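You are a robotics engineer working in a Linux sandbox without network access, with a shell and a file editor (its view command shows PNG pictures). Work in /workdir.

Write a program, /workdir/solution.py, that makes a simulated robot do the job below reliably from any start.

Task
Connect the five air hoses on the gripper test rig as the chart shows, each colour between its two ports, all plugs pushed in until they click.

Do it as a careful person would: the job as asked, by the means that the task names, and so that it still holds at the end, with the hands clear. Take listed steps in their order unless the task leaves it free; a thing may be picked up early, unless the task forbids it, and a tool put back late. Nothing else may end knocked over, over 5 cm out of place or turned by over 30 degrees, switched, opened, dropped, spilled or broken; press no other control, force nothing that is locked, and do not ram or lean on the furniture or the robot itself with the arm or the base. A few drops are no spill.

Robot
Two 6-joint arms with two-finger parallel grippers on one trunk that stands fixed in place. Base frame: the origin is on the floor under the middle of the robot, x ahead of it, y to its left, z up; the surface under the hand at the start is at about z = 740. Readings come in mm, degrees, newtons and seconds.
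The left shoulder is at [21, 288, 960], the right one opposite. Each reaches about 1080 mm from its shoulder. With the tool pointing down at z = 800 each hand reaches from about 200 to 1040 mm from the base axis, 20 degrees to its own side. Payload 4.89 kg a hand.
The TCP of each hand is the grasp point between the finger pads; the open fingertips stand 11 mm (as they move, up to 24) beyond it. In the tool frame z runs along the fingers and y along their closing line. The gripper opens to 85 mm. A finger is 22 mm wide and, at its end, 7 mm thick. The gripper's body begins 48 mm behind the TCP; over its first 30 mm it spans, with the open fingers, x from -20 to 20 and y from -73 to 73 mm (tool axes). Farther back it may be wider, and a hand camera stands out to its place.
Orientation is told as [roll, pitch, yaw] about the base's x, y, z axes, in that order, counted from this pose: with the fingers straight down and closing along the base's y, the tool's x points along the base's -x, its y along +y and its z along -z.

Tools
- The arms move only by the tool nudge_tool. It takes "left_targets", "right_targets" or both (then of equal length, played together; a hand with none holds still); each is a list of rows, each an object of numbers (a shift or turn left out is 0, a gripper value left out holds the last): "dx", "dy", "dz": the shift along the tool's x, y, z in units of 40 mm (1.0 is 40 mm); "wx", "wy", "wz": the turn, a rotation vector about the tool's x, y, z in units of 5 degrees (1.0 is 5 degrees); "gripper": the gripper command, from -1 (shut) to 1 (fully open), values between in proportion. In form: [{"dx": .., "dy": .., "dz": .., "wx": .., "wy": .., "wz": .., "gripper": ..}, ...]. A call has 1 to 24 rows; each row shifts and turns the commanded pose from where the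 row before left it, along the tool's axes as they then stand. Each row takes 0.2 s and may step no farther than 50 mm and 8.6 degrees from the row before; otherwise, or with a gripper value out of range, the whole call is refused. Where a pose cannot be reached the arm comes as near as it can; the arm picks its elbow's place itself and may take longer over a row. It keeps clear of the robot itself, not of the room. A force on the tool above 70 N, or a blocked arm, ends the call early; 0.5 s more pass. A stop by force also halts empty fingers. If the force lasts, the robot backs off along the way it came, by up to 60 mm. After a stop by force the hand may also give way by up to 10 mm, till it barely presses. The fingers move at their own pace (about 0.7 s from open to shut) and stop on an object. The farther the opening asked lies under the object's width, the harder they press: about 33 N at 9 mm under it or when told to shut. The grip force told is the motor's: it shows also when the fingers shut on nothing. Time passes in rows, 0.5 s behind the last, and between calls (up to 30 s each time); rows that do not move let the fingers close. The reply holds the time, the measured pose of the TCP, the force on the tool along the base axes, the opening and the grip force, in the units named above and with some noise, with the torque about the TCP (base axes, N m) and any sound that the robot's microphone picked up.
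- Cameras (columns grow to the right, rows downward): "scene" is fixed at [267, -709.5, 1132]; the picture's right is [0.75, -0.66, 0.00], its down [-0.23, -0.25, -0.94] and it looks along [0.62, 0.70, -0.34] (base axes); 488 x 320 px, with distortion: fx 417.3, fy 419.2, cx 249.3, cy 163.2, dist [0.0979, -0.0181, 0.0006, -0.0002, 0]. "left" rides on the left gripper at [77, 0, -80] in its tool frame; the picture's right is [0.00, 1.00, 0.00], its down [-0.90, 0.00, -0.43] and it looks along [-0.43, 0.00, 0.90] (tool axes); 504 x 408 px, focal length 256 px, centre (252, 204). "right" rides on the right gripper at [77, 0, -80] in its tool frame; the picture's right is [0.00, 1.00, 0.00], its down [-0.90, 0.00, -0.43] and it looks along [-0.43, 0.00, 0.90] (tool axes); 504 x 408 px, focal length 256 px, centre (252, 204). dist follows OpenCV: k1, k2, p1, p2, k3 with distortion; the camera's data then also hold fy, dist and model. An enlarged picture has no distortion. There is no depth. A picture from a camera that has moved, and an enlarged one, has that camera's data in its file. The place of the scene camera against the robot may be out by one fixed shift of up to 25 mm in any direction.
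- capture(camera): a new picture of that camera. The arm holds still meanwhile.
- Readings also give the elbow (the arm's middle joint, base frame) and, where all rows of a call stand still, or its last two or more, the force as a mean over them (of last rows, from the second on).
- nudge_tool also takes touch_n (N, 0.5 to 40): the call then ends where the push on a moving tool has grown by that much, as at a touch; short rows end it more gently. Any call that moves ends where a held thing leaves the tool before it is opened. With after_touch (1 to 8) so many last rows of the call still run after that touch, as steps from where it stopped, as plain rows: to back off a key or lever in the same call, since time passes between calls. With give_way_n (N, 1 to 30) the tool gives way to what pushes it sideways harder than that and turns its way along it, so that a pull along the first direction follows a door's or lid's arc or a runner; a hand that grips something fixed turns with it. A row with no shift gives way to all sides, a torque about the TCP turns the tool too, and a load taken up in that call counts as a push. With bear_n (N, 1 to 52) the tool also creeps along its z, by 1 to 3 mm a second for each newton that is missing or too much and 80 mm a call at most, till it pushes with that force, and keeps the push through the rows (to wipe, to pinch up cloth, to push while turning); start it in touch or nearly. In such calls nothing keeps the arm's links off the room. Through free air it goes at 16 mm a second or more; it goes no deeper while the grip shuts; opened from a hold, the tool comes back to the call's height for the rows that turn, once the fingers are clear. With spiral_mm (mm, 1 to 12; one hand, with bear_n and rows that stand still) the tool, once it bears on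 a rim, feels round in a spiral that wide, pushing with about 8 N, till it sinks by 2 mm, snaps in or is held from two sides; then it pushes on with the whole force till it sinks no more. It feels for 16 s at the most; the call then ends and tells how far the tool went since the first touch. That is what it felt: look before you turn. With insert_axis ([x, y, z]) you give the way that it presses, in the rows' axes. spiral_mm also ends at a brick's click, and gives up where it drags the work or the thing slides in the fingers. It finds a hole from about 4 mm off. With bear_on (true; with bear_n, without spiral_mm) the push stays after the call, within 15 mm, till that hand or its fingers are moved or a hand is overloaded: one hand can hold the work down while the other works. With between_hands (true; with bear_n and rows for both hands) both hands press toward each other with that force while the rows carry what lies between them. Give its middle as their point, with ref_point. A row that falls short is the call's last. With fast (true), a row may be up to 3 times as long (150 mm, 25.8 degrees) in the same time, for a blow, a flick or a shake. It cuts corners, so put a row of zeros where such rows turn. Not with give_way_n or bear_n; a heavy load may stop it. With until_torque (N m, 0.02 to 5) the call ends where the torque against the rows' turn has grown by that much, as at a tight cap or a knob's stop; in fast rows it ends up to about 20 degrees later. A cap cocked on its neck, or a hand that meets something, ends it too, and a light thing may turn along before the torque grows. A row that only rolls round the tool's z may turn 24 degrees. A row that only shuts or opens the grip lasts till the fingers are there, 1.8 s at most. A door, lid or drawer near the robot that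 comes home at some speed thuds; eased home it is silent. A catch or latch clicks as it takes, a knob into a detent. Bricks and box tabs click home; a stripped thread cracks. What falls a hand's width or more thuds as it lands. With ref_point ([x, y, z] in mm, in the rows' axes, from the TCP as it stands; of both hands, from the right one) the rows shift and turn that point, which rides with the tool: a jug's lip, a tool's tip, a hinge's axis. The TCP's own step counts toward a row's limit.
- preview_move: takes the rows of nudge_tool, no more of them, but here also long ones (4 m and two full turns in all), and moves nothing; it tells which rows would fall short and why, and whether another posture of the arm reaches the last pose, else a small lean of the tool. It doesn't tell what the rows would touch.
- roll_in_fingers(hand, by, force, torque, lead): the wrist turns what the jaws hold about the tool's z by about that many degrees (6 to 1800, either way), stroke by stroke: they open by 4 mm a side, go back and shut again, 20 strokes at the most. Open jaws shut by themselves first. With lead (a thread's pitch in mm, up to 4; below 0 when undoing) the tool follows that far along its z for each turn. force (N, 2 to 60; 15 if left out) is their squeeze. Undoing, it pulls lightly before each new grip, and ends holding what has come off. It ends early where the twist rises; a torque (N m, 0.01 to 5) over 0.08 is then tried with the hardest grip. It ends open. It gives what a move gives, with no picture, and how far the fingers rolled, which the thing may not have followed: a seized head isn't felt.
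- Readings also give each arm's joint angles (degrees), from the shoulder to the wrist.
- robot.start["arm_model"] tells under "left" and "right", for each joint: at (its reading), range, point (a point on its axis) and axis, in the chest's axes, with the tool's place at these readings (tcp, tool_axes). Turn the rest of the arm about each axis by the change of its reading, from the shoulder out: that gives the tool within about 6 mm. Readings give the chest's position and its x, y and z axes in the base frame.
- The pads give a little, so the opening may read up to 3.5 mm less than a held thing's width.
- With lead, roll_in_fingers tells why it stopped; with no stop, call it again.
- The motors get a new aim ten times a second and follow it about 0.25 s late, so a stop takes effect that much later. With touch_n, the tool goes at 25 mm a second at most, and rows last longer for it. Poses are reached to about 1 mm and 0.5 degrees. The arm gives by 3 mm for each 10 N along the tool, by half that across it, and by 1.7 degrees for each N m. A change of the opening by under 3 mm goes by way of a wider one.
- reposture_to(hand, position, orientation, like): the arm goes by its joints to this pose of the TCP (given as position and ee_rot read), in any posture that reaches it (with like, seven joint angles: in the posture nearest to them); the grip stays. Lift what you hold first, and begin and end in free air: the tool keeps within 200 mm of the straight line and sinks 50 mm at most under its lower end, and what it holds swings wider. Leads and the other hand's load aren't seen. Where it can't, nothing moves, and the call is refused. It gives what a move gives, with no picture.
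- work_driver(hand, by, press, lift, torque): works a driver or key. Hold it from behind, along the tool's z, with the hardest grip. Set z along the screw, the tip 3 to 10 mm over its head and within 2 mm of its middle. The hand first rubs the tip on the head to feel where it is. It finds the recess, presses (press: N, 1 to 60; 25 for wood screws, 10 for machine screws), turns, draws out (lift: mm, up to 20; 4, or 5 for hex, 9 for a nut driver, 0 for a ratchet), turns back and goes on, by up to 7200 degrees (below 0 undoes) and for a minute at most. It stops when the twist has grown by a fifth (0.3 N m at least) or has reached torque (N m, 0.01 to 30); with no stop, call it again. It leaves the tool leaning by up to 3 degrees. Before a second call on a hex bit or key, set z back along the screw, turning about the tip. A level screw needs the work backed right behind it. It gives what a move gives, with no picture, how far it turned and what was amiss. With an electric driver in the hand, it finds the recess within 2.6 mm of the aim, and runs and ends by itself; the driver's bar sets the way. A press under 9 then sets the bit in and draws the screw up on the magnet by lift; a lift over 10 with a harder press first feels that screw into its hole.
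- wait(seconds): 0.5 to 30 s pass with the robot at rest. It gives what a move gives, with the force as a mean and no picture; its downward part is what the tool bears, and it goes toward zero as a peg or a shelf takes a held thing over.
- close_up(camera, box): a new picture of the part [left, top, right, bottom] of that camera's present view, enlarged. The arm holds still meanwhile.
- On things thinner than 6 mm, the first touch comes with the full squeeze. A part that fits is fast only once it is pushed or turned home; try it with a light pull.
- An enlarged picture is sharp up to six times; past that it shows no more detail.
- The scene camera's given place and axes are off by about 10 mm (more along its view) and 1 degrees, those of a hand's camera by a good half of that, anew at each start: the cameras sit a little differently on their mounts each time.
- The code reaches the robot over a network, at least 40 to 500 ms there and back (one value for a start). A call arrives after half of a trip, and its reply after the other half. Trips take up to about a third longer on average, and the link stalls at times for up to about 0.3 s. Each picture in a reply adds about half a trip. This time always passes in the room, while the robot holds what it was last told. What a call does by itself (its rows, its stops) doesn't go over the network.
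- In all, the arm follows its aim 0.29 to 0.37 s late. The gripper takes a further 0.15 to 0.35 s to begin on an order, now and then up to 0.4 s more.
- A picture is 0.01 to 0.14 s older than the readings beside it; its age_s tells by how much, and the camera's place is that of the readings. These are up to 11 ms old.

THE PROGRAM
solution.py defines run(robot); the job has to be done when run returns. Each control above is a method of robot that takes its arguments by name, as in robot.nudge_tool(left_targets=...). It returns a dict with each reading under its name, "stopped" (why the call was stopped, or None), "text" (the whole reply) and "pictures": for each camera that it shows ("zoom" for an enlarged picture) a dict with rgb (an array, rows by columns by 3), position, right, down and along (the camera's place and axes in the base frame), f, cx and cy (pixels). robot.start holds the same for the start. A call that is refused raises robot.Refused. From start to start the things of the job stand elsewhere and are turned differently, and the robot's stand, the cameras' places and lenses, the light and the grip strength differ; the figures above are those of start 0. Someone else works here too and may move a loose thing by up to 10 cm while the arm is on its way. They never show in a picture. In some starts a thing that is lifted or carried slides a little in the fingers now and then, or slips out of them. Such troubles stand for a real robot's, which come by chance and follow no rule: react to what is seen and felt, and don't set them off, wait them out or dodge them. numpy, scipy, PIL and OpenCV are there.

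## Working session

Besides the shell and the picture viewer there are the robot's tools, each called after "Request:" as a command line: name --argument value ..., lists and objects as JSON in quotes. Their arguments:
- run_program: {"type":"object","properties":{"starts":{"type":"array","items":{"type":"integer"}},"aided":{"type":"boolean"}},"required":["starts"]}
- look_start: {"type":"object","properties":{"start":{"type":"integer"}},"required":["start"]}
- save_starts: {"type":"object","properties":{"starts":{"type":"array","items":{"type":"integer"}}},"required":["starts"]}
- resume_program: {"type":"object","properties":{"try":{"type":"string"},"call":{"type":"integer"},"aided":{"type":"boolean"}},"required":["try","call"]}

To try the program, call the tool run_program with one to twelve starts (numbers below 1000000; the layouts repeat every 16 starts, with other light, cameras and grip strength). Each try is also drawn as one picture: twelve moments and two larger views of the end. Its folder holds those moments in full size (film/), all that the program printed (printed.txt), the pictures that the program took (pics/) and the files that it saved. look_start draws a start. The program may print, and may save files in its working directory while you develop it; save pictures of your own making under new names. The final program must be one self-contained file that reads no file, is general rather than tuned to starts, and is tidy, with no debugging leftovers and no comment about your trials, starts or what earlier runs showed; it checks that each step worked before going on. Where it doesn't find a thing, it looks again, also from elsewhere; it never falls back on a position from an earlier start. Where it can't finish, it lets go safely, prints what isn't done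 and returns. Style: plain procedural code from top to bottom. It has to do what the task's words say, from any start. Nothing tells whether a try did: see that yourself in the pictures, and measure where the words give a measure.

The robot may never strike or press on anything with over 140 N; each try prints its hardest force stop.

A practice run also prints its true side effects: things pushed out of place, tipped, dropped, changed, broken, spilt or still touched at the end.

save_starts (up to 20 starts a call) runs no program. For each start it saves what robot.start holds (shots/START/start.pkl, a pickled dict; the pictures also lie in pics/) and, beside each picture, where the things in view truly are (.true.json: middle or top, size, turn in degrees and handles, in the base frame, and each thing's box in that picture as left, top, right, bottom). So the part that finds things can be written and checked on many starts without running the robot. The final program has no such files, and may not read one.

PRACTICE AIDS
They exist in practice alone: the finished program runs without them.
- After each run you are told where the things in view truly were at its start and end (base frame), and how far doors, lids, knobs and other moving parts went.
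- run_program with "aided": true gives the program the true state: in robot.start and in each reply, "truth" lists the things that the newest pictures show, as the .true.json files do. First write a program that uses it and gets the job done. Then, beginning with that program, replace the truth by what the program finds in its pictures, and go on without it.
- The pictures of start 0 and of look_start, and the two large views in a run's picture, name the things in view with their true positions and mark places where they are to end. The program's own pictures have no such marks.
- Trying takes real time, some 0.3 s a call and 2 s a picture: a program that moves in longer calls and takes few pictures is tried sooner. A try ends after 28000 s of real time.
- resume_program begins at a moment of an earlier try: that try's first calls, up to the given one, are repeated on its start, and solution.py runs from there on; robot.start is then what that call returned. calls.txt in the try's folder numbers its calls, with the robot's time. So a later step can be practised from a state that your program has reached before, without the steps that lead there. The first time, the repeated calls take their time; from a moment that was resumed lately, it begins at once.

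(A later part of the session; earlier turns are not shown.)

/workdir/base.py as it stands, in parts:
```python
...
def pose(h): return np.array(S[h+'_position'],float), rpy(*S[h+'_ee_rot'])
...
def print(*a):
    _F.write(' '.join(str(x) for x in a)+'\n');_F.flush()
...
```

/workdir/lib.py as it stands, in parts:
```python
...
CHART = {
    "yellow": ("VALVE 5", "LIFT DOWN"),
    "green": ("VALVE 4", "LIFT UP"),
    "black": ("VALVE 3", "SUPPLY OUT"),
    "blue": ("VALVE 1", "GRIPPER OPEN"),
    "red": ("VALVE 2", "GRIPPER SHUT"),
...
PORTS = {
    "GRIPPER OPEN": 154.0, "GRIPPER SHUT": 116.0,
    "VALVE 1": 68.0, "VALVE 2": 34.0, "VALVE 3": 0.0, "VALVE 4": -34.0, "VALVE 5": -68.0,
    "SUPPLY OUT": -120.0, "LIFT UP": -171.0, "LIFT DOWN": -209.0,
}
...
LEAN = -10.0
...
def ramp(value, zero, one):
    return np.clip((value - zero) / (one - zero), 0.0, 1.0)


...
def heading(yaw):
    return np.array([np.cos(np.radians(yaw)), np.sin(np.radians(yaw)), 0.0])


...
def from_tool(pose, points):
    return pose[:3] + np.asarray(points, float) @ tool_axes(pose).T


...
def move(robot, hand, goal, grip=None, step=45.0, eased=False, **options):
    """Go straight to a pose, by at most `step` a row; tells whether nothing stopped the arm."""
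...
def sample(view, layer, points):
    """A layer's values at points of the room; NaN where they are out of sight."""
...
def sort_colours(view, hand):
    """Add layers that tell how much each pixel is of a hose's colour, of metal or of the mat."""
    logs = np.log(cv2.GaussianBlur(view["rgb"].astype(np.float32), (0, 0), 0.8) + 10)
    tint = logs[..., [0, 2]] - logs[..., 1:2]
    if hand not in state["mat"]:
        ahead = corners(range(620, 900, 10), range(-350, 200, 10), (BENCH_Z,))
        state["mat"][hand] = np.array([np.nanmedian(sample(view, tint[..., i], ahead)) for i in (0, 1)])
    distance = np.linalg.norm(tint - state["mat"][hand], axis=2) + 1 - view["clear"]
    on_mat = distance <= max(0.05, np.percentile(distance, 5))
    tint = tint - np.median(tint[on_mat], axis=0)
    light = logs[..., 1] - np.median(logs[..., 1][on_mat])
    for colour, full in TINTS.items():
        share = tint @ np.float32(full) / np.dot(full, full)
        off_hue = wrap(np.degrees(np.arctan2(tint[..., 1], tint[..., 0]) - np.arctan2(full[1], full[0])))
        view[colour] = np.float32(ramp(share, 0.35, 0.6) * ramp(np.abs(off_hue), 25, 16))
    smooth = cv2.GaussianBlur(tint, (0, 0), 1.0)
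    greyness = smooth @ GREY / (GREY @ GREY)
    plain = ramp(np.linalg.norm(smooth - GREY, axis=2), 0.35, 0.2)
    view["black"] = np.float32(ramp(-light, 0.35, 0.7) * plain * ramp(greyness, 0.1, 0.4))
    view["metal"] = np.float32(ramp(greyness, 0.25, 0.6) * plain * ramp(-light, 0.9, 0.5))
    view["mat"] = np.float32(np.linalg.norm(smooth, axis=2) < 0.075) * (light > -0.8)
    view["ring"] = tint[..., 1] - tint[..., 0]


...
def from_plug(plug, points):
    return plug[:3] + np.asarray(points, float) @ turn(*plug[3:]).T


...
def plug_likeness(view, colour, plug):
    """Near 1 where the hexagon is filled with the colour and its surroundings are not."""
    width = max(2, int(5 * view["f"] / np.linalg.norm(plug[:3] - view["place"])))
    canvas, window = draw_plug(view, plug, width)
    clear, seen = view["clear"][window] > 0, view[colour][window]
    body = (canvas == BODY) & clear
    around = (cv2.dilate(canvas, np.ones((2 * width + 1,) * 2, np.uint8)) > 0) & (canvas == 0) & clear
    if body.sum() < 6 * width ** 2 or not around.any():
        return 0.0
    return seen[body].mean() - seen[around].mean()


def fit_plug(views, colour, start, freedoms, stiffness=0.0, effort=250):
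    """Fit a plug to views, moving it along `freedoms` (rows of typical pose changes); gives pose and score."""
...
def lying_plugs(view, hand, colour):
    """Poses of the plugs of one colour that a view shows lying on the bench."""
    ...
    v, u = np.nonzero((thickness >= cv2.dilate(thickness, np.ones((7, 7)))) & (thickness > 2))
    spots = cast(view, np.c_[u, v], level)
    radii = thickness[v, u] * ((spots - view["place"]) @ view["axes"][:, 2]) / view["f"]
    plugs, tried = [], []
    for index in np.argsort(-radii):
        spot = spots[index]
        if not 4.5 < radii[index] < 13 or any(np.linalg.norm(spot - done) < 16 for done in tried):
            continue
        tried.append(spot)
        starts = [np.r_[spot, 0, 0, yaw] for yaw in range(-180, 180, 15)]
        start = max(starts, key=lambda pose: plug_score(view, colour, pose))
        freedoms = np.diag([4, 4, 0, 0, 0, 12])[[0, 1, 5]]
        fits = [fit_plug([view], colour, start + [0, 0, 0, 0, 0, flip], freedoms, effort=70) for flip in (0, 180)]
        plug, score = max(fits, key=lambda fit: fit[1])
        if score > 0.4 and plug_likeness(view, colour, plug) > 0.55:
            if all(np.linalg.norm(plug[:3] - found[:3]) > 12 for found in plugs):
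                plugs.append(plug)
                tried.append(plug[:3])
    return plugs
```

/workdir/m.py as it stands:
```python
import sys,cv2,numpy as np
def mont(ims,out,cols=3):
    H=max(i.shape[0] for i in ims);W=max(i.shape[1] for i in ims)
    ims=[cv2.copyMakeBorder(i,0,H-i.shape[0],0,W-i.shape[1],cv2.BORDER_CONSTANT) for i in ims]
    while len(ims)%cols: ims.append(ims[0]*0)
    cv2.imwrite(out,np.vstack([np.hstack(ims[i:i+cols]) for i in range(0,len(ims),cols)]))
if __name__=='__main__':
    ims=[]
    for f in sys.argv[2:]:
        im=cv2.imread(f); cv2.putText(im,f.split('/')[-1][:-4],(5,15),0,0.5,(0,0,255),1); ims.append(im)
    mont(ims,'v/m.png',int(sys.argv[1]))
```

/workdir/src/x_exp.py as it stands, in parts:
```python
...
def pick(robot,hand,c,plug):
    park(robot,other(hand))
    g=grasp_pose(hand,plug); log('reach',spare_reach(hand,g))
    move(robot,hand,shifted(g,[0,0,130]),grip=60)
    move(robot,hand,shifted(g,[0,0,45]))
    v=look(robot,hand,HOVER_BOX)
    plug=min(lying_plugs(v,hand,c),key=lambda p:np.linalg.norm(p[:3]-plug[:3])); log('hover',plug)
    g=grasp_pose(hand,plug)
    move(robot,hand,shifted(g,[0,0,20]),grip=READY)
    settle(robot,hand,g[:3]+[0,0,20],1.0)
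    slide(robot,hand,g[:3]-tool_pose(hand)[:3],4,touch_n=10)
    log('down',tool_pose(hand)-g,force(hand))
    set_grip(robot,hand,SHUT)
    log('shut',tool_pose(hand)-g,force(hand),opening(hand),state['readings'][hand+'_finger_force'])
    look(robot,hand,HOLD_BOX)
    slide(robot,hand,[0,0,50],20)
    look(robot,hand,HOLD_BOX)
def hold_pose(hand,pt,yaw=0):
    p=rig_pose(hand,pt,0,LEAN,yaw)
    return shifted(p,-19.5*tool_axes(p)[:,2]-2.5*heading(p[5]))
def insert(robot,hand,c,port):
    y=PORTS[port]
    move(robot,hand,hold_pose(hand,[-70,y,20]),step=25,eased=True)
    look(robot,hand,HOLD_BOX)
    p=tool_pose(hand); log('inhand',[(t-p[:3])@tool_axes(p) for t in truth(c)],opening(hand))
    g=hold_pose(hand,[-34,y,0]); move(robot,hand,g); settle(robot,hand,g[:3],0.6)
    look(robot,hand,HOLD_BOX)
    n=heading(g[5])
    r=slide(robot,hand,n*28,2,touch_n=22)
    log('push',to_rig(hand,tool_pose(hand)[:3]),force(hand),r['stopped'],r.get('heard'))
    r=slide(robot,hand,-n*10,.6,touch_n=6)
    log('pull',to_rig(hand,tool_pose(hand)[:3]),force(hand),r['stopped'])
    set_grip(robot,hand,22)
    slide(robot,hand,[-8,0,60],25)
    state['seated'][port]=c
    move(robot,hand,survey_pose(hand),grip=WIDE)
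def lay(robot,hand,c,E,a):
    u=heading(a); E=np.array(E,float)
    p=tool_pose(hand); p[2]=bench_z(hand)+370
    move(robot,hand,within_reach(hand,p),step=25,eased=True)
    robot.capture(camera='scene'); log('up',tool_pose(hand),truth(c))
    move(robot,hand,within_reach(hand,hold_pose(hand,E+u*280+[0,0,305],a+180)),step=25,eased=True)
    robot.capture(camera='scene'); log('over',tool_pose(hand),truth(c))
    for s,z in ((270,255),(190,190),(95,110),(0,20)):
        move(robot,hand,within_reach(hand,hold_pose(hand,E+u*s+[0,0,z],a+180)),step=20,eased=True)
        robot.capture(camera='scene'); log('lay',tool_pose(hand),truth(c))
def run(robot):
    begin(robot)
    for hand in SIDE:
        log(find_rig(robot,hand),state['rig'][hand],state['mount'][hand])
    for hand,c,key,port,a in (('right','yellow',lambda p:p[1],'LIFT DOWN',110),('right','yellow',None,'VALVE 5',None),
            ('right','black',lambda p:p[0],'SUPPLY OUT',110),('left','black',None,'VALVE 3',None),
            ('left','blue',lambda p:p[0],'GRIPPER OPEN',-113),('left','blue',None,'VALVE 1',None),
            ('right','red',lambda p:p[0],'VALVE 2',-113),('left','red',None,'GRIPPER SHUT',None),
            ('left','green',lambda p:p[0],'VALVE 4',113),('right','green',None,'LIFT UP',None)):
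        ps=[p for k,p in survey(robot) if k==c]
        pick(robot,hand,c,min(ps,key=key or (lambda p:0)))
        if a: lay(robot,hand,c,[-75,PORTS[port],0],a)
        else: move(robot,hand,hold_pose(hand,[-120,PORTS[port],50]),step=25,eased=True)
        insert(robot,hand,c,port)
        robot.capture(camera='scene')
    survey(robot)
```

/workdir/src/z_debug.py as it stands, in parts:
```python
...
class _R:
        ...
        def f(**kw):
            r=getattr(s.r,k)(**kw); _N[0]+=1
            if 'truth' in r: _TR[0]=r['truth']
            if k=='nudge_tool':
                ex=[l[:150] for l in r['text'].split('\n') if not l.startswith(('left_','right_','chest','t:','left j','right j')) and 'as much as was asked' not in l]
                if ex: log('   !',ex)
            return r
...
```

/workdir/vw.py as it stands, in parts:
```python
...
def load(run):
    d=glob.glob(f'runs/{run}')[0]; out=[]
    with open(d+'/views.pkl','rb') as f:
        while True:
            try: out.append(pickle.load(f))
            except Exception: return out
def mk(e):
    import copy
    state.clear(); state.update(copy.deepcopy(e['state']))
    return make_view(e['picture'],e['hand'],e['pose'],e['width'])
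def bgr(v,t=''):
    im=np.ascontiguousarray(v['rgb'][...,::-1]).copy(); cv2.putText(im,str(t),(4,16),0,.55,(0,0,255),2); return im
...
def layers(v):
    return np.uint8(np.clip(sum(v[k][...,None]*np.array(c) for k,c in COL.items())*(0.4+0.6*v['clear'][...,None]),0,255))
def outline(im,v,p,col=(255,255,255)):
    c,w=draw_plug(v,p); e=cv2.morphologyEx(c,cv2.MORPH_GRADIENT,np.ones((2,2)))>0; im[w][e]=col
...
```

View /workdir/v/m.png

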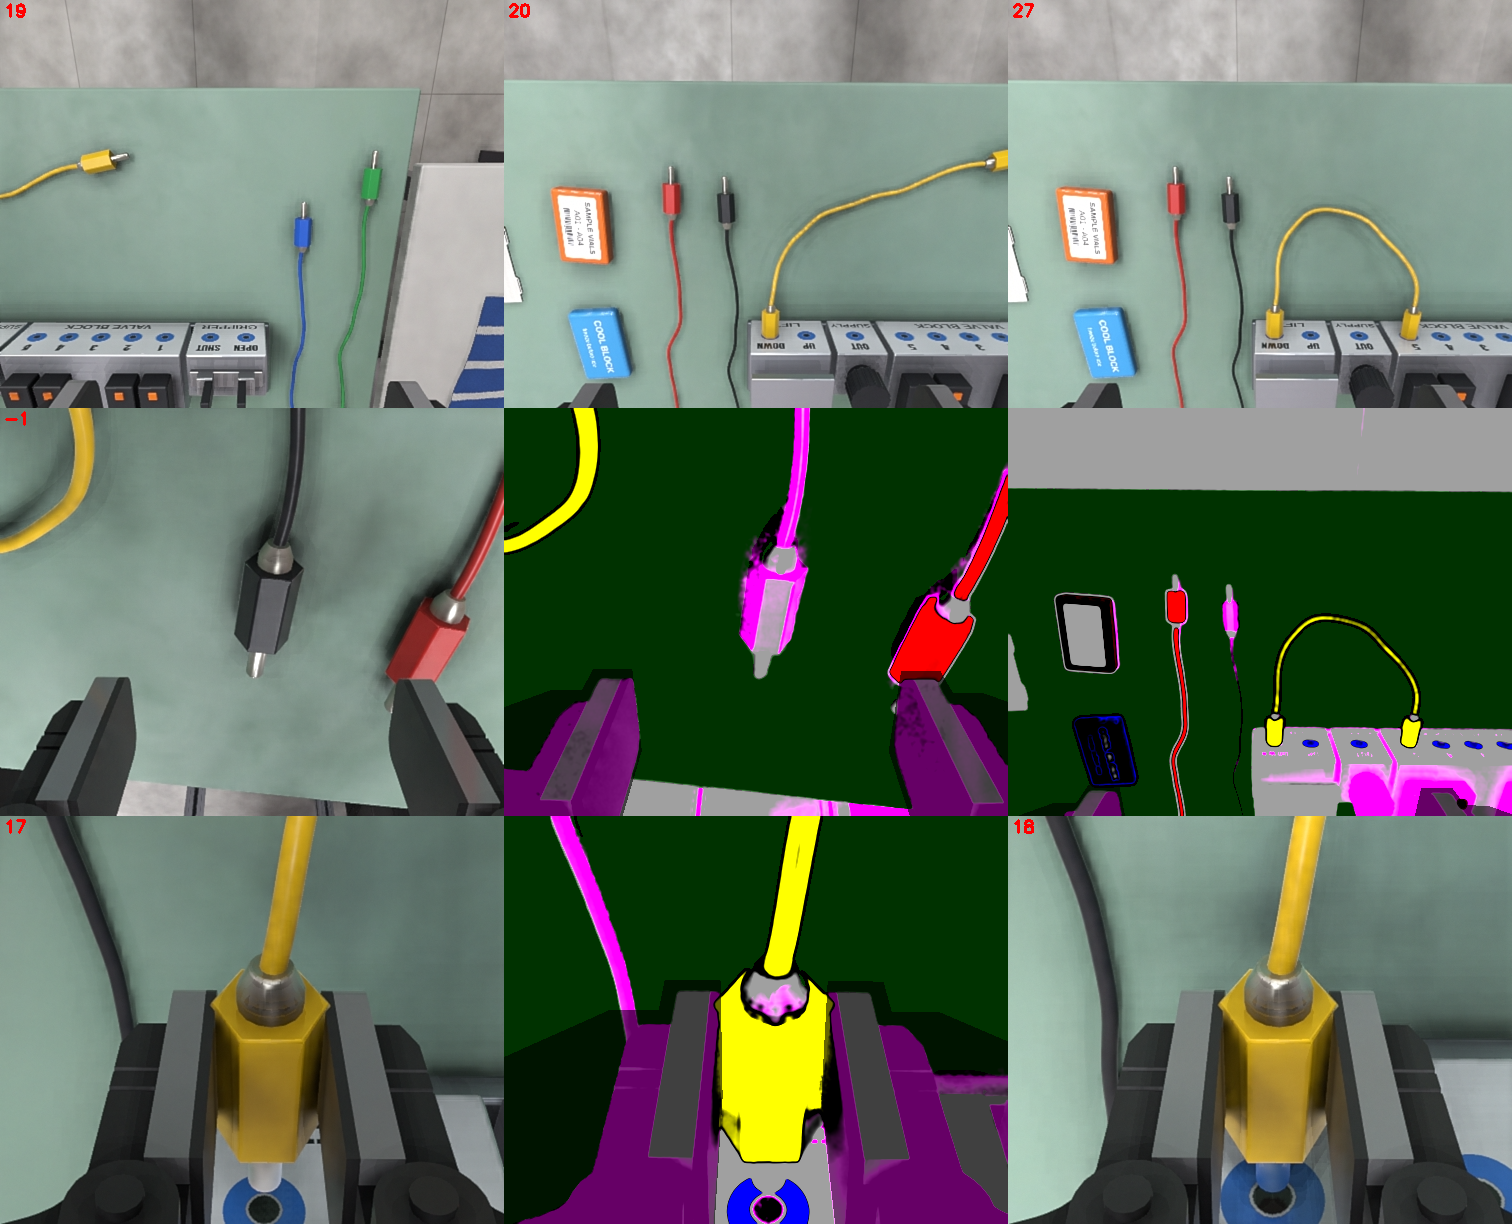

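```bash
cd /workdir; python3 - <<'E'
p='src/c_see.py';s=open(p).read()
s=s.replace('ramp(-light, 0.35, 0.7) * plain * ramp(greyness, 0.1, 0.4))','ramp(-light, 0.1, 0.35) * plain * ramp(greyness + 1.5 * ramp(-light, 0.55, 1.1), 0.5, 0.9))')
s=s.replace('ramp(share, 0.35, 0.6)','ramp(share, 0.25, 0.55)')
open(p,'w').write(s)
p='src/d_plug.py';s=open(p).read()
s=s.replace('or not around.any():','or not around.any():')
s=s.replace('''        tried.append(spot)
''','''        tried.append(spot)
        if np.nansum(sample(view, view["mat"], spot + [40 * heading(a) for a in range(0, 360, 10)])) < 12:
            continue
''')
open(p,'w').write(s)
p='src/x_exp.py';s=open(p).read()
s=s.replace("plug=min(lying_plugs(v,hand,c),key","plug=min(lying_plugs(v,hand,c) or [plug],key")
s=s.replace("        pick(robot,hand,c,min","        if not ps: continue\n        pick(robot,hand,c,min")
s=s.replace("[-70,y,20]","[-120,y,20]").replace("        else: move(robot,hand,hold_pose(hand,[-120,PORTS[port],50]),step=25,eased=True)\n","")
s=s.replace("(270,255),(190,190),(95,110),(0,20)","(270,255),(0,20)")
open(p,'w').write(s)
E
cat src/[a-d]_*.py > lib.py; cat lib.py src/x_exp.py src/z_debug.py > solution.py; python3 -c "
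from vw import *
L=load('008*')
for i in (-1,27,26):
  v=mk(L[i]);print([(c,lying_plugs(v,L[i]['hand'],c)) for c in CHART])"
```

```text
[('yellow', []), ('green', []), ('black', [array([ 599.7, -373.3,  747.2,    0. ,    0. ,   84.5]), array([ 712.9, -339.9,  747.2,    0. ,    0. ,  182. ])]), ('blue', []), ('red', [array([ 703.8, -393.4,  747.2,    0. ,    0. , -183.7])])]
[('yellow', []), ('green', []), ('black', [array([ 711.2, -340. ,  747.2,    0. ,    0. , -179.2])]), ('blue', []), ('red', [array([ 702.5, -393.4,  747.2,    0. ,    0. , -184. ])])]
[('yellow', []), ('green', [array([ 684. ,  192.6,  747.3,    0. ,    0. , -182. ])]), ('black', []), ('blue', [array([ 731.9,  128.6,  747.3,    0. ,    0. , -179. ])]), ('red', [])]
```

Request:
run_program --starts '[13,7]' --aided true

```text
start 13: the program ran to its end; ended at 522 s after 303 calls; force stops 0; side effects: none; picture: runs/009_start13/film.png
truly, at the start (base frame, mm): blue air hose middle [931.0, 143.0, 743.0]; blue hose plug middle [780.0, 96.0, 748.0], turned -146.0 degrees; blue hose plug middle [1082.0, 191.0, 748.0], turned 172.0 degrees; red air hose middle [931.0, -384.0, 744.0]; red hose plug middle [772.0, -397.0, 748.0], turned 2.0 degrees; red hose plug middle [1089.0, -371.0, 748.0], turned -123.0 degrees; black air hose middle [815.0, -384.0, 743.0]; black hose plug middle [656.0, -383.0, 748.0], turned 93.0 degrees; black hose plug middle [972.0, -376.0, 748.0], turned 6.0 degrees; green air hose middle [852.0, 168.0, 743.0]; green hose plug middle [694.0, 160.0, 748.0], turned 125.0 degrees; green hose plug middle [1010.0, 176.0, 748.0], turned -178.0 degrees; yellow air hose middle [729.0, -126.0, 743.0]; yellow hose plug middle [771.0, 27.0, 748.0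], turned -1.0 degrees; yellow hose plug middle [687.0, -279.0, 748.0], turned 25.0 degrees; vial case middle [732.0, -486.0, 749.0], turned -4.0 degrees
truly, at the end (base frame, mm): blue air hose middle [708.0, 10.0, 758.0]; blue hose plug middle [827.0, 68.0, 785.0], turned 78.0 degrees; blue hose plug middle [577.0, 30.0, 727.0], turned 128.0 degrees; red air hose middle [676.0, -56.0, 752.0]; red hose plug middle [827.0, -51.0, 785.0], turned 90.0 degrees; red hose plug middle [562.0, -60.0, 669.0], turned -112.0 degrees; black air hose middle [746.0, -150.0, 764.0]; black hose plug middle [827.0, -205.0, 785.0], turned -34.0 degrees; black hose plug middle [827.0, -85.0, 785.0], turned 156.0 degrees; green air hose middle [754.0, -154.0, 770.0]; green hose plug middle [827.0, -256.0, 785.0], turned 46.0 degrees; green hose plug middle [718.0, -1.0, 757.0], turned 15.0 degrees; yellow air hose middle [699.0, -218.0, 753.0]; yellow hose plug middle [827.0, -153.0, 785.0], turned 18.0 degrees; yellow hose plug middle [612.0, -344.0, 748.0], turned 146.0 degrees; vial case middle [732.0, -486.0, 749.0], turned -4.0 degrees
truly, parts that move: white mailer left front ear turns from 90 (shut) to 0 (open) degrees: -0 at the start, -0 to -0 on the way, -0 at the end; white mailer left inner wall turns from 90 (shut) to 0 (open) degrees: 0 at the start, 0 to 0 on the way, 0 at the end

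start 7: the program ran to its end; ended at 692 s after 368 calls; force stops 0; side effects: none; picture: runs/009_start7/film.png
truly, at the start (base frame, mm): blue air hose middle [817.0, 197.0, 743.0]; blue hose plug middle [660.0, 185.0, 748.0], turned 106.0 degrees; blue hose plug middle [966.0, 244.0, 748.0], turned 157.0 degrees; red air hose middle [908.0, -349.0, 744.0]; red hose plug middle [752.0, -368.0, 748.0], turned 11.0 degrees; red hose plug middle [1066.0, -346.0, 748.0], turned 98.0 degrees; black air hose middle [828.0, -334.0, 744.0]; black hose plug middle [670.0, -336.0, 748.0], turned 75.0 degrees; black hose plug middle [985.0, -320.0, 748.0], turned 10.0 degrees; green air hose middle [895.0, 169.0, 743.0]; green hose plug middle [738.0, 145.0, 748.0], turned 146.0 degrees; green hose plug middle [1051.0, 194.0, 748.0], turned 130.0 degrees; yellow air hose middle [777.0, -58.0, 743.0]; yellow hose plug middle [801.0, 99.0, 748.0], turned 5.0 degrees; yellow hose plug middle [753.0, -215.0, 748.0], turned 32.0 degrees; vial case middle [732.0, -435.0, 749.0], turned -4.0 degrees
truly, at the end (base frame, mm): blue air hose middle [761.0, 84.0, 795.0]; blue hose plug middle [827.0, 119.0, 785.0], turned 89.0 degrees; blue hose plug middle [826.0, 33.0, 785.0], turned -85.0 degrees; red air hose middle [700.0, -4.0, 746.0]; red hose plug middle [807.0, 102.0, 753.0], turned -153.0 degrees; red hose plug middle [645.0, -148.0, 748.0], turned -32.0 degrees; black air hose middle [747.0, -101.0, 764.0]; black hose plug middle [827.0, -155.0, 785.0], turned -56.0 degrees; black hose plug middle [827.0, -35.0, 785.0], turned 103.0 degrees; green air hose middle [735.0, -170.0, 765.0]; green hose plug middle [808.0, -128.0, 748.0], turned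 -116.0 degrees; green hose plug middle [827.0, -206.0, 785.0], turned -62.0 degrees; yellow air hose middle [751.0, -178.0, 762.0]; yellow hose plug middle [827.0, -103.0, 785.0], turned -66.0 degrees; yellow hose plug middle [827.0, -244.0, 785.0], turned -114.0 degrees; vial case middle [732.0, -435.0, 749.0], turned -4.0 degrees
truly, parts that move: white mailer left front ear turns from 90 (shut) to 0 (open) degrees: -0 at the start, -0 to -0 on the way, -0 at the end
```

```bash
cd /workdir; for d in runs/009*; do grep -v -E '\] (left|right|down|over|reach) ' $d/out.txt | sed 's/(.* hand): the force.*tool got//; s/array//g; s/  */ /g' | head -150; done
```

```text
[27/19] True [836.8 -86.4 784.8 0. ] [ 0.6 -0.3 -8.9 0.3 0.1 0.5]
[56/38] True [837.6 -85.7 784.2 -0.1] [-0.7 0.7 5.9 -0.2 -0.4 0.5]
[70/46] hover [ 688.3 -274.2 747.4 0. 0. -106.7]
[76/49] shut [-0.2 -0.1 0.7 -0.3 0.1 0.2] [-1.1 -0.1 0.1] 17.80 25.40
[78/53] ! ['stopped in row 12 (right hand): the held thing left the tool; the commanded pose is now the measured one']
[81/54] up [ 689.4 -269.7 979.2 -0.3 -9.9 -106.5] [([763., -6., 748.]), ([ 636., -292., 748.])]
[88/58] lay [ 668.8 -35.4 1058.8 0.1 -9.8 -69.8] [([763., -6., 748.]), ([ 636., -292., 748.])]
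[96/61] lay [ 758.5 -288.8 822.9 -0.2 -9.8 -70.1] [([763., -6., 748.]), ([ 636., -292., 748.])]
[100/63] inhand [([-37.5, 289.1, 80.8]), ([87.6, 2.9, 60.6])] 6.20
[107/67] push [ -15.5 -208. 20.9] [-10.8 1.8 1.5] None None
[111/68] pull [ -22. -208.3 20.6] [-0.6 0.4 -0.2] None
[132/80] hover [762.7 -11.3 747.4 0. 0. 75.1]
[138/83] shut [ 0.3 0.5 0.5 0.1 -0.3 0.2] [-0.7 0.7 0. ] 17.50 25.70
[144/88] inhand [([-6.1, 0.4, 20.3]), ([ 105.8, -192.1, 60.6])] 17.50
[147/92] ! ['heard: snap']
[151/92] push [-19. -67.5 19. ] [-0.8 -0.4 -1.1] stopped in row 14 snap
[153/93] pull [-19.2 -67.7 18.8] [-0.9 0. 0.1] stopped in row 5 
[175/105] hover [ 662.5 -383.2 747.4 0. 0. -178.9]
[181/108] shut [0.1 0.1 0.2 0.2 0.1 0.1] [-0.7 -0.4 0.4] 17.60 25.90
[188/113] up [ 668.2 -383.4 1110. 0.2 -9.9 -175.2] [([ 656., -385., 1091.]), ([ 776., -358., 827.])]
[197/118] lay [ 668.5 53. 1058. -0.2 -10. -69.9] [([ 672., 42., 1040.]), ([649., 119., 766.])]
[205/121] lay [ 761.4 -199.9 823.7 0.2 -9.8 -70. ] [([ 765., -211., 805.]), ([669., 79., 748.])]
[209/123] inhand [([-9.1, -0. , 20. ]), ([ 62.1, 248.4, 65.8])] 17.60
[212/127] ! ['heard: snap']
[216/127] push [ -20.8 -119.5 18.7] [ 1.5 0.4 -1.6] stopped in row 14 snap
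[218/128] pull [ -21. -119.5 18.5] [-0.3 -0.3 0.4] stopped in row 5 
[237/140] hover [669.5 19.6 748. 0. 0. 100.9]
[243/143] shut [ 0.2 -0. -0.6 -0.1 0.1 0.1] [-0.6 0. 0.4] 17.50 25.50
[250/148] inhand [([-107.6, -118.9, 57.8]), ([-8.7, 0.2, 19.6])] 17.50
[254/153] ! ['heard: snap']
[258/153] push [-19.9 1.1 18.1] [ 1.2 -0.1 -0.7] stopped in row 14 snap
[260/154] pull [-20.1 1.1 17.9] [ 2. -0.3 -2.7] stopped in row 6 
[280/166] hover [ 784.3 96.7 748. 0. 0. -163.4]
[286/169] shut [ 1. 0.4 -0.1 -0.2 0.2 0.4] [-0.6 0.1 0.4] 17.80 25.90
[293/174] up [ 763. 110.6 1109.7 0. -10.2 -163.1] [([ 752., 107., 1092.]), ([811., 137., 816.])]
[306/179] lay [ 633. -165.1 1059.1 0.2 -9.8 67.1] [([ 637., -154., 1041.]), ([ 595., -212., 765.])]
[314/182] lay [759.1 63.1 824.7 0. -10.2 67.2] [([763., 74., 807.]), ([574., -83., 659.])]
[317/184] inhand [([-7.8, 0.7, 18.9]), ([173.5, -70.5, 216.6])] 17.80
[321/189] ! ['heard: snap']
[325/189] push [-18.8 154.9 16.9] [0.2 0.8 0.6] stopped in row 14 snap
[327/190] pull [-19.2 154.9 16.7] [ 1.5 0.3 -1.6] stopped in row 5 
[352/206] hover [ 633.9 -201.1 747.4 0. 0. 236.4]
[358/209] shut [ 0.3 -0.3 0.1 0. 0.1 0.1] [0. 0.6 0. ] 17.20 25.90
[365/214] up [ 637.5 -196. 1109.7 0. -9.9 -123.5] [([ 632., -205., 1092.]), ([ 699., -172., 823.])]
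[376/219] lay [ 655.2 -306. 1058.3 0.1 -10. 67.1] [([ 660., -296., 1041.])]
[384/222] lay [760.8 -59.1 823.2 -0.1 -10.2 66.6] [([765., -49., 806.]), ([ 572., -189., 656.])]
[388/224] inhand [([-7.7, -0.4, 19.3]), ([176. , -70.2, 207.5])] 17.10
[392/229] ! ['heard: snap']
[396/229] push [-19.4 34.4 18.4] [ 1.9 2.9 -3.8] stopped in row 14 snap
[398/230] pull [-20.2 34.6 18.1] [ 0.1 1.4 -2.5] stopped in row 6 
[423/246] hover [697.9 159.9 748. 0. 0. 182. ]
[429/249] shut [-0.1 0.3 0.2 0. 0.1 -0.4] [-1.1 -0.3 -0.1] 17.50 25.30
[431/253] ! ['stopped in row 1 (left hand): the held thing left the tool; the commanded pose is now the measured one']
[432/254] up [ 703.3 160.3 816.7 0. -9.9 -177.5] [([691., 162., 748.]), ([1008., 176., 748.])]
[440/258] lay [ 653.3 132.3 1059.2 0.1 -10.3 -67. ] [([691., 162., 748.]), ([1008., 176., 748.])]
[447/261] lay [ 758.1 -115.6 824. -0.1 -9.9 -67. ] [([691., 162., 748.]), ([1008., 176., 748.])]
[451/263] inhand [([ 32.1, 282. , 70.2]), ([-280. , 295.1, 125.7])] 6.70
[459/268] push [-14.6 -34.1 19. ] [-8.6 0.7 0.6] None None
[463/269] pull [-22.3 -33.5 19. ] [ 0.2 0.2 -0.1] None
[486/281] hover [697. 161.2 747.4 0. 0. 181.4]
[492/284] shut [ 0.5 0. -0. 0. 0. -360. ] [0.8 0.4 1.4] 17.50 25.80
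[503/290] inhand [([-9.1, -0.3, 19.9]), ([ 8.5, 258.8, 63.5])] 17.50
[506/294] ! ['heard: snap']
[509/294] push [ -20.6 -170.5 18.4] [ 0. 0.5 -0.8] stopped in row 14 snap
[511/295] pull [ -20.8 -170.6 18.2] [ 0.1 0.6 -0.7] stopped in row 4 
[522/303] END real 752.18 cpu 21.87
[30/19] True [837. -34.5 784.7 0.1] [-2.4 2.3 -8.1 -0.1 -0.1 0.5]
[62/38] True [836.9 -34.9 784.5 -0.1] [ 3.1 -0.8 -3.4 -0.2 -0.3 -0.2]
[77/46] hover [ 753.7 -209.9 747.7 0. 0. -99.7]
[84/49] shut [ 0.4 0.6 -0.1 0. 0. 0.4] [-1. 1.1 -0.3] 17.50 44.60
[91/54] up [ 756.1 -203.7 1110.2 0. -10.1 -99.3] [([ 776., -100., 825.]), ([ 754., -215., 1092.])]
[98/58] lay [ 666.5 16. 1059. -0.2 -9.9 -69.9] [([644., 78., 766.]), ([ 670., 5., 1041.])]
[106/61] lay [ 761.4 -239.9 825.1 -0.1 -10.3 -70. ] [([672., 41., 748.]), ([ 765., -250., 807.])]
[110/63] inhand [([ 60. , 245.3, 65.1]), ([-7.8, 0.3, 20.2])] 17.50
[116/69] ! ['heard: snap']
[120/69] push [ -20.2 -209.3 18.9] [-2.7 1.8 0.4] stopped in row 14 snap
[122/70] pull [ -20.2 -209.3 18.9] [ 1.2 -0.3 -2.7] stopped in row 5 
[143/82] hover [667.9 -21.4 747.7 0. 0. 99.8]
[150/85] shut [ 4.3 0.2 0.6 0. -0.2 0. ] [ 0.3 -0.3 1. ] 17.80 45.30
[157/90] inhand [([-6.9, 0.1, 20.2]), ([-107.1, -139.8, 57.1])] 17.80
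[162/95] ! ['heard: snap']
[166/95] push [-19.3 -68. 19.4] [-2.8 -1.6 1. ] stopped in row 14 snap
[169/96] pull [-19.6 -68. 19.2] [ 0.5 -0.2 0.6] stopped in row 7 
[192/108] hover [ 675.2 -336. 747.7 0. 0. -179.4]
[203/114] shut [ 0.4 -0.8 -0.3 -0.1 0.4 -0. ] [-0.3 -1.1 3.9] 17.60 44.80
[211/119] up [ 683.3 -337.7 1108.8 -0.1 -9.7 -170.8] [([ 673., -339., 1091.]), ([ 722., -307., 816.])]
[221/124] lay [ 668.1 104.3 1059.6 0.1 -9.9 -69.7] [([ 672., 94., 1042.]), ([652., 161., 766.])]
[229/127] lay [ 758.3 -151.1 824. 0.1 -10. -70.1] [([ 762., -161., 806.]), ([649., 124., 748.])]
[233/129] inhand [([-7.9, -0.6, 19.7]), ([ 78.9, 246.2, 64. ])] 17.60
[240/136] ! ['heard: snap']
[245/136] push [ -19.6 -119.6 18.4] [-3.1 -1.6 0.2] stopped in row 14 snap
[247/137] pull [ -19.8 -119.7 18.2] [-0.8 -2.8 -0.2] stopped in row 7 
[269/149] hover [652.4 61.4 747.9 0. 0. 104.5]
[279/154] shut [ 0.9 1.3 -0. 0. 0.1 0.2] [-0.3 0.7 0.3] 17.40 45.20
[286/159] inhand [([-105.9, -122.8, 57.4]), ([-6. , 0.4, 20. ])] 17.40
[293/166] ! ['heard: snap']
[298/166] push [-18.4 -0.7 18.6] [-17.6 3.6 2.1] None snap
[302/167] pull [-18.7 -0.7 18.2] [-0.9 0.5 -1. ] stopped in row 16 
[326/179] hover [ 664.9 187.5 747.9 0. 0. -185.2]
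[333/182] shut [ 0.6 -0.3 2.2 0.3 0.2 0. ] [-0.3 0.3 0.2] 15.70 42.90
[340/187] up [ 671.8 186.1 1112. 0.3 -9.8 -175.2] [([ 660., 185., 1093.]), ([764., 200., 823.])]
[355/192] lay [ 654.9 -134.7 1059.2 0.1 -9.7 66.9] [([ 660., -124., 1041.]), ([ 611., -180., 765.])]
[363/195] lay [757.8 115.3 823.3 0.1 -10.1 67.4] [([763., 126., 805.]), ([ 628., -150., 748.])]
[367/197] inhand [([-8.9, 0. , 20.8]), ([ 100.6, -241.3, 61.2])] 15.10
[370/201] ! ['heard: snap']
[375/201] push [-20.8 153.3 18.4] [-21.1 1.4 1.4] None snap
[379/202] pull [-21.6 153.5 17.9] [-0.6 -1.3 -1.1] stopped in row 17 
[401/214] hover [631.9 -85. 747.9 0. 0. 244. ]
[412/220] shut [-0.9 1.2 0.3 -0.1 0. 0.1] [0.1 1.1 0.4] 17.30 45.30
[420/225] inhand [([-107.9, 84.8, 58.2]), ([-7.8, -0.1, 20.6])] 17.30
[422/228] ! ['heard: snap']
[427/228] push [-20.4 67.3 18.9] [-1.3 -0.7 0.2] stopped in row 15 snap
[429/229] pull [-20.6 67.4 18.6] [-0.2 -1.2 -0.1] stopped in row 6 
[451/241] hover [ 656.2 -396.7 747.7 0. 0. 238.7]
[459/245] shut [0.8 1.3 4.6 0.3 0. 0.2] [ 0.2 -1. 4.6] 16.90 45.70
[468/250] up [ 658. -391.5 1109.7 0.1 -10.1 -121. ] [([ 652., -402., 1087.]), ([ 737., -309., 824.])]
[480/255] lay [ 654.9 -253.4 1058.2 -0.1 -10.1 67. ] [([ 659., -242., 1035.]), ([ 632., -313., 766.])]
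[488/258] lay [760.9 -8.2 822.5 -0.1 -10.1 67. ] [([765., 3., 799.]), ([ 652., -284., 748.])]
[492/260] inhand [([-7.6, 1.2, 25.2]), ([ 73.8, -255.8, 66.6])] 15.70
[502/267] push [-36.8 35. 18.8] [-2.2 0.4 -1.8] stopped in row 8 None
[506/268] pull [-47.2 35.4 19.6] [-0.5 0.6 -0.3] None
[526/280] hover [795.1 18.3 747.9 0. 0. 22. ]
[534/284] shut [-1.5 3.1 0.4 -0.2 -0.2 0.3] [-3.2 2. -0.2] 17.50 45.20
[539/289] inhand [([-4.1, 0.3, 27.2]), ([ 86.1, -242.1, 67.1])] 15.40
[549/296] push [-32. 116.5 18.7] [-2.9 -1.1 0.1] stopped in row 10 None
[554/297] pull [-42.7 115.8 19.1] [-0.6 0. 0.1] None
[578/309] hover [742.8 146.3 747.9 0. 0. 188.1]
[585/312] shut [ 1.9 -0.3 4.3 0.3 0.2 -0.1] [-1.1 -0.3 5.9] 16.50 44.80
[593/317] up [ 749.3 146.2 1111.2 0.2 -10. -171.9] [([ 737., 144., 1088.]), ([833., 166., 817.])]
[601/321] lay [ 652.6 184.3 1058.2 0. -10.1 -66.9] [([ 658., 174., 1035.]), ([620., 246., 766.])]
[610/324] lay [761.7 -61.9 822.6 -0.2 -10.1 -66.9] [([767., -73., 800.]), ([644., 210., 748.])]
[614/326] inhand [([-8.5, 0.6, 24.9]), ([ 77.1, 242.4, 64.2])] 16.00
[620/330] push [-37. -34.6 20.2] [-3. -1.2 -0.5] stopped in row 8 None
[624/331] pull [-46.5 -34.3 20.7] [0.2 0.6 0.1] None
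[648/343] hover [644.2 151.5 747.7 0. 0. 99.5]
[656/347] shut [ 0.7 -0.1 -0.2 0. -0.1 0.1] [-0.5 0.2 0.9] 17.70 44.30
[664/352] inhand [([-77.2, 67.1, 91.3]), ([-7.3, 0.4, 19.2])] 17.70
[671/359] ! ['heard: snap']
[675/359] push [ -19.9 -171.1 19. ] [-20.4 -0.4 4. ] None snap
[680/360] pull [ -20.1 -171.1 18.7] [ 0. 0. -0.1] stopped in row 17 
[692/368] END real 1092.82 cpu 20.95
```

```bash
cd /workdir; grep -E 'down' runs/009_start7/out.txt | sed -n '5p;7p;8p;9p'; python3 -c "
from vw import *
L=load('009*7');print([(i,e['tag'][:2],e['call']) for i,e in enumerate(L) if e['call']>235])"; python3 vw.py '009*7' 54 55 56 57 59 63 66 70 71 73 82 83
```

```text
[331/181] down [ 0.6 -0.3  2.1  0.3  0.2  0. ] [ 0.4 -0.2  0. ]
[457/244] down [ 0.3  1.4  2.3  0.  -0.1  0.3] [ 0.   1.  -0.5]
[532/283] down [-0.5  2.7  1.2 -0.2 -0.2  0.2] [-1.  -0.1  1. ]
[583/311] down [1.7 0.1 2.  0.2 0.  0. ] [-0.6 -0.4 -1. ]
[(55, 'su', 237), (56, 'pi', 241), (57, 'pi', 246), (58, 'pi', 248), (59, 'in', 260), (60, 'in', 266), (61, 'su', 274), (62, 'su', 276), (63, 'pi', 280), (64, 'pi', 285), (65, 'pi', 287), (66, 'in', 289), (67, 'in', 295), (68, 'su', 303), (69, 'su', 305), (70, 'pi', 309), (71, 'pi', 313), (72, 'pi', 315), (73, 'in', 326), (74, 'in', 329), (75, 'su', 337), (76, 'su', 339), (77, 'pi', 343), (78, 'pi', 348), (79, 'pi', 350), (80, 'in', 352), (81, 'in', 358), (82, 'su', 366), (83, 'su', 368)]
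```

View /workdir/v/m.png

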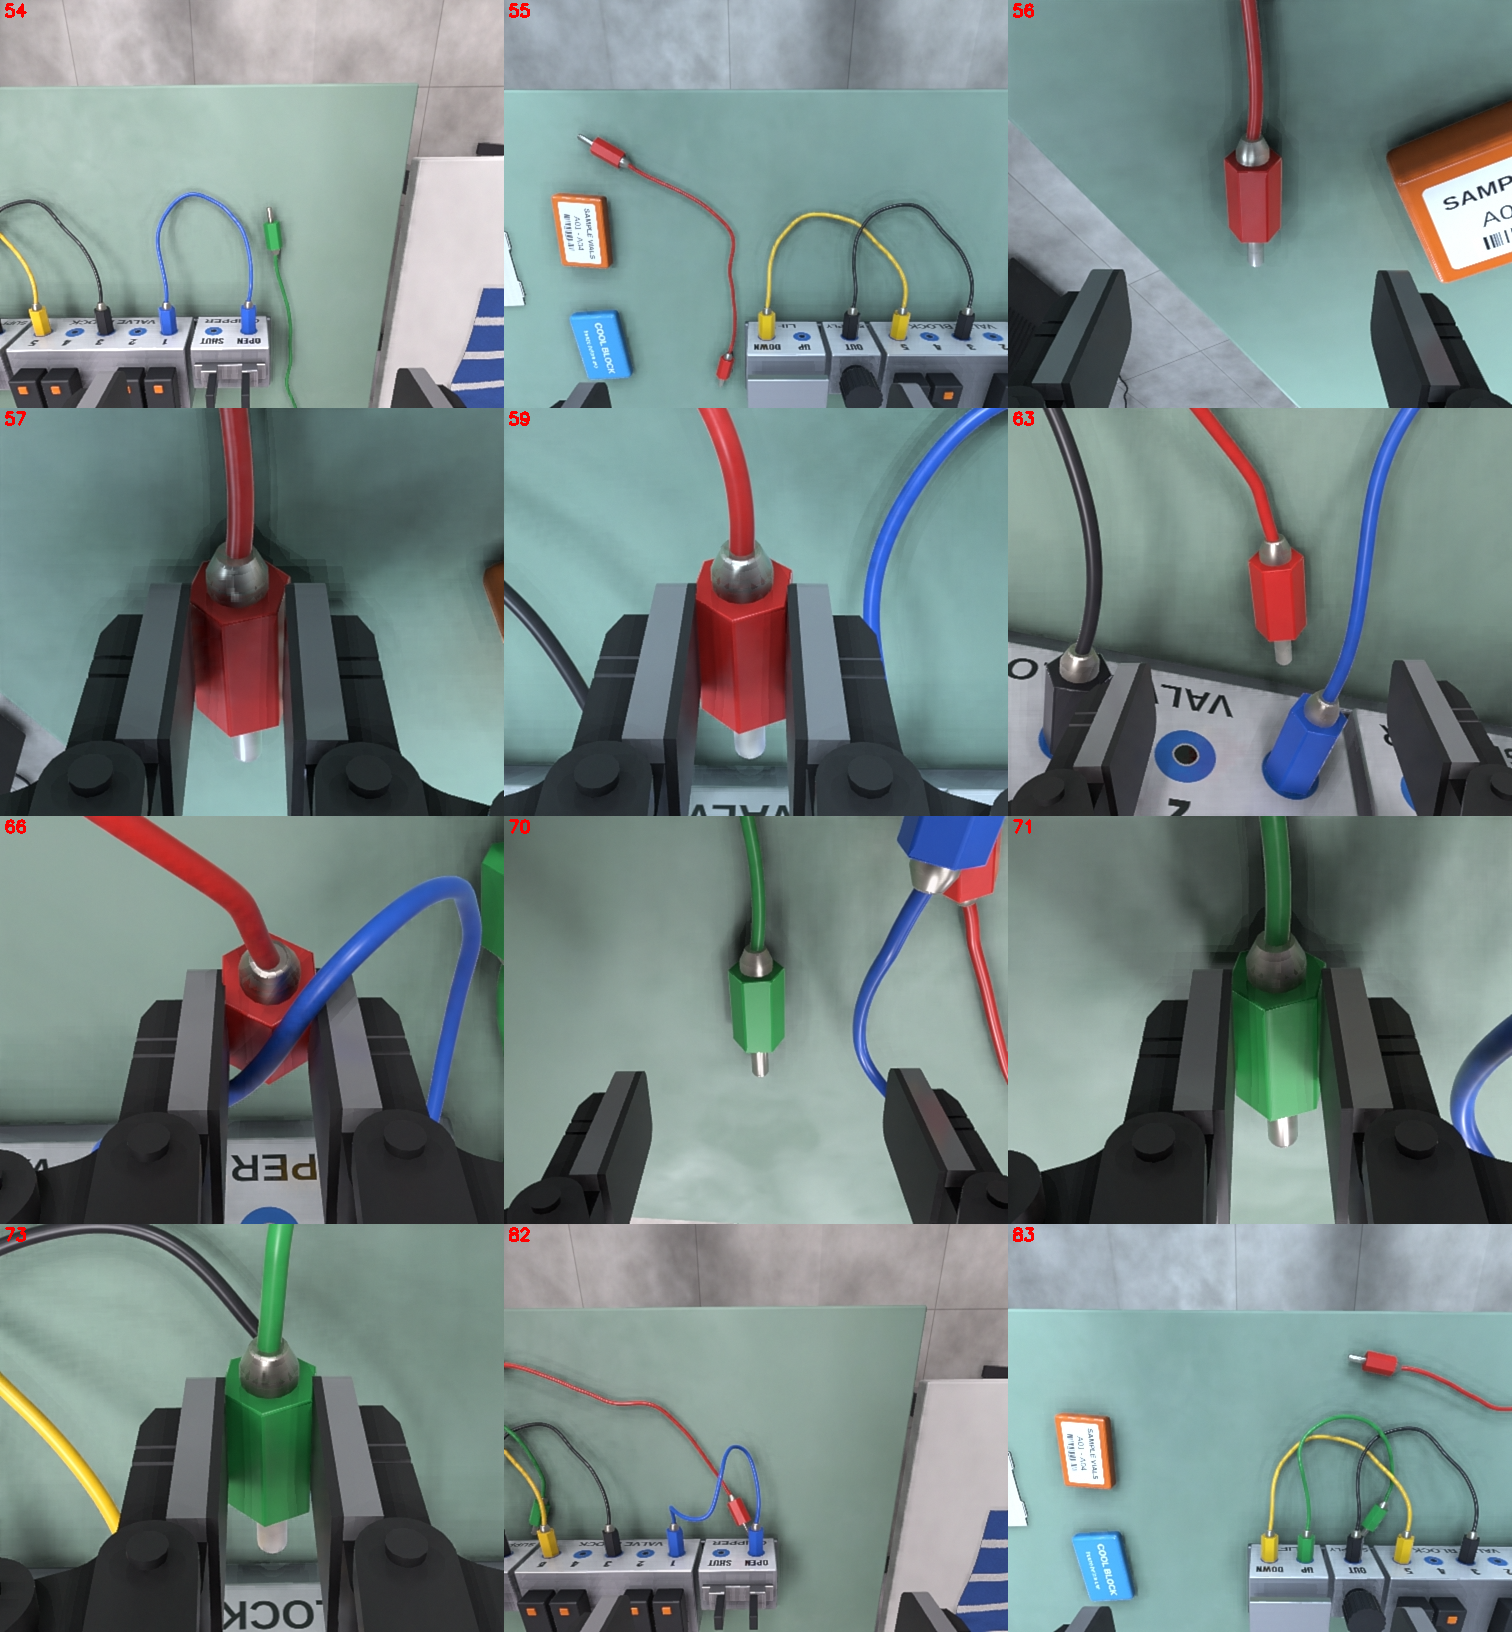

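```bash
cd /workdir; cat > t2.py <<'E'
from vw import *
import time
def held(v,c,pose):
    ahead=heading(pose[5])
    start=np.r_[from_tool(pose,[0,0,19.5])+2.5*ahead,0,pose[4]-LEAN,pose[5]]
    fr=[[*2*ahead,0,0,0],[0,0,2,0,0,0],[*.7*heading(pose[5]+90),0,0,0],[0,0,0,15,0,0],[0,0,0,0,5,0],[0,0,0,0,0,1.5]]
    fits=[fit_plug([v],c,start+[0,0,0,r,0,0],fr,np.array([1,1,1,0,1,1])*0.0005) for r in (0,30)]
    return max(fits,key=lambda f:f[1])
ims=[]
for run in ('009*7','009*13'):
  L=load(run)
  for i,e in enumerate(L):
    if e['tag']!='insert' or e['width']<10 or L[i-1]['tag']=='insert': continue
    v=mk(e); t=min([t for t in e['truth'] if 'plug' in t['name']],key=lambda t:np.linalg.norm(t['centre']-e['pose'][:3]))
    c=t['name'].split()[0]; t0=time.time()
    p,s=held(v,c,e['pose'])
    print(i,c,from_plug(p,[3.5,0,0])-t['centre'],p[3:],t['tilt'],round(s,2),round(plug_likeness(v,c,p),2),round(time.time()-t0,1))
    im=bgr(v,i); outline(im,v,p); ims.append(im[100:,150:350])
    if c=='black': ims.append(layers(v)[100:,150:350])
mont(ims,'v/m.png',8)
E
python3 t2.py
```

```text
17 yellow [ 2.9 -0.5 -4.2] [55.3 -3.2 -2.5] 90 0.75 0.87 0.1
24 yellow [ 4.   0.2 -5.4] [ 1.1 -4.8 -0.2] 90 0.8 0.88 0.2
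31 black [ 0.3  1.  -3. ] [ 62.3 -11.4  -2.5] 91 0.86 0.84 0.1
38 black [ 1.4  0.4 -3.3] [60.6 -7.4 -0.3] 91 0.86 0.8 0.1
45 blue [ 0.8  0.8 -2.2] [29.3 -5.3 -0.6] 93 0.78 0.91 0.1
52 blue [ 2.6  0.2 -4.3] [-4.3 -2.7 -2.1] 90 0.78 0.87 0.2
59 red [-1.5 -0.  -0.8] [-19.1  -3.6   1.4] 90 0.79 0.9 0.1
66 red [ 1.8  0.2 -3. ] [26.  20.6  0.7] 69 0.23 0.54 0.1
73 green [ 2.   0.5 -3.9] [-21.9  -3.3   0.5] 91 0.71 0.92 0.2
80 green [ 3.9 -0.3 -5.3] [-3.  -4.  -1.8] 90 0.73 0.85 0.1
24 yellow [ 4.  -0.9 -4.3] [57.3 -2.9 -1.2] 90 0.79 0.89 0.2
31 black [ 0.9  0.  -3.5] [ -1.5 -18.   -3.9] 90 0.82 0.8 0.2
38 black [ 1.8 -0.9 -3.9] [  2.2 -15.4  -0. ] 90 0.84 0.79 0.1
45 blue [ 4.4 -1.8 -4.6] [ 0.3 -5.2 -0.9] 92 0.82 0.88 0.1
54 red [ 3.9  0.1 -4.8] [51.4 -9.2 -1.8] 91 0.84 0.88 0.2
70 green [ 4.5 -0.3 -5.5] [56.1 -4.8 -1.6] 90 0.71 0.86 0.1
```

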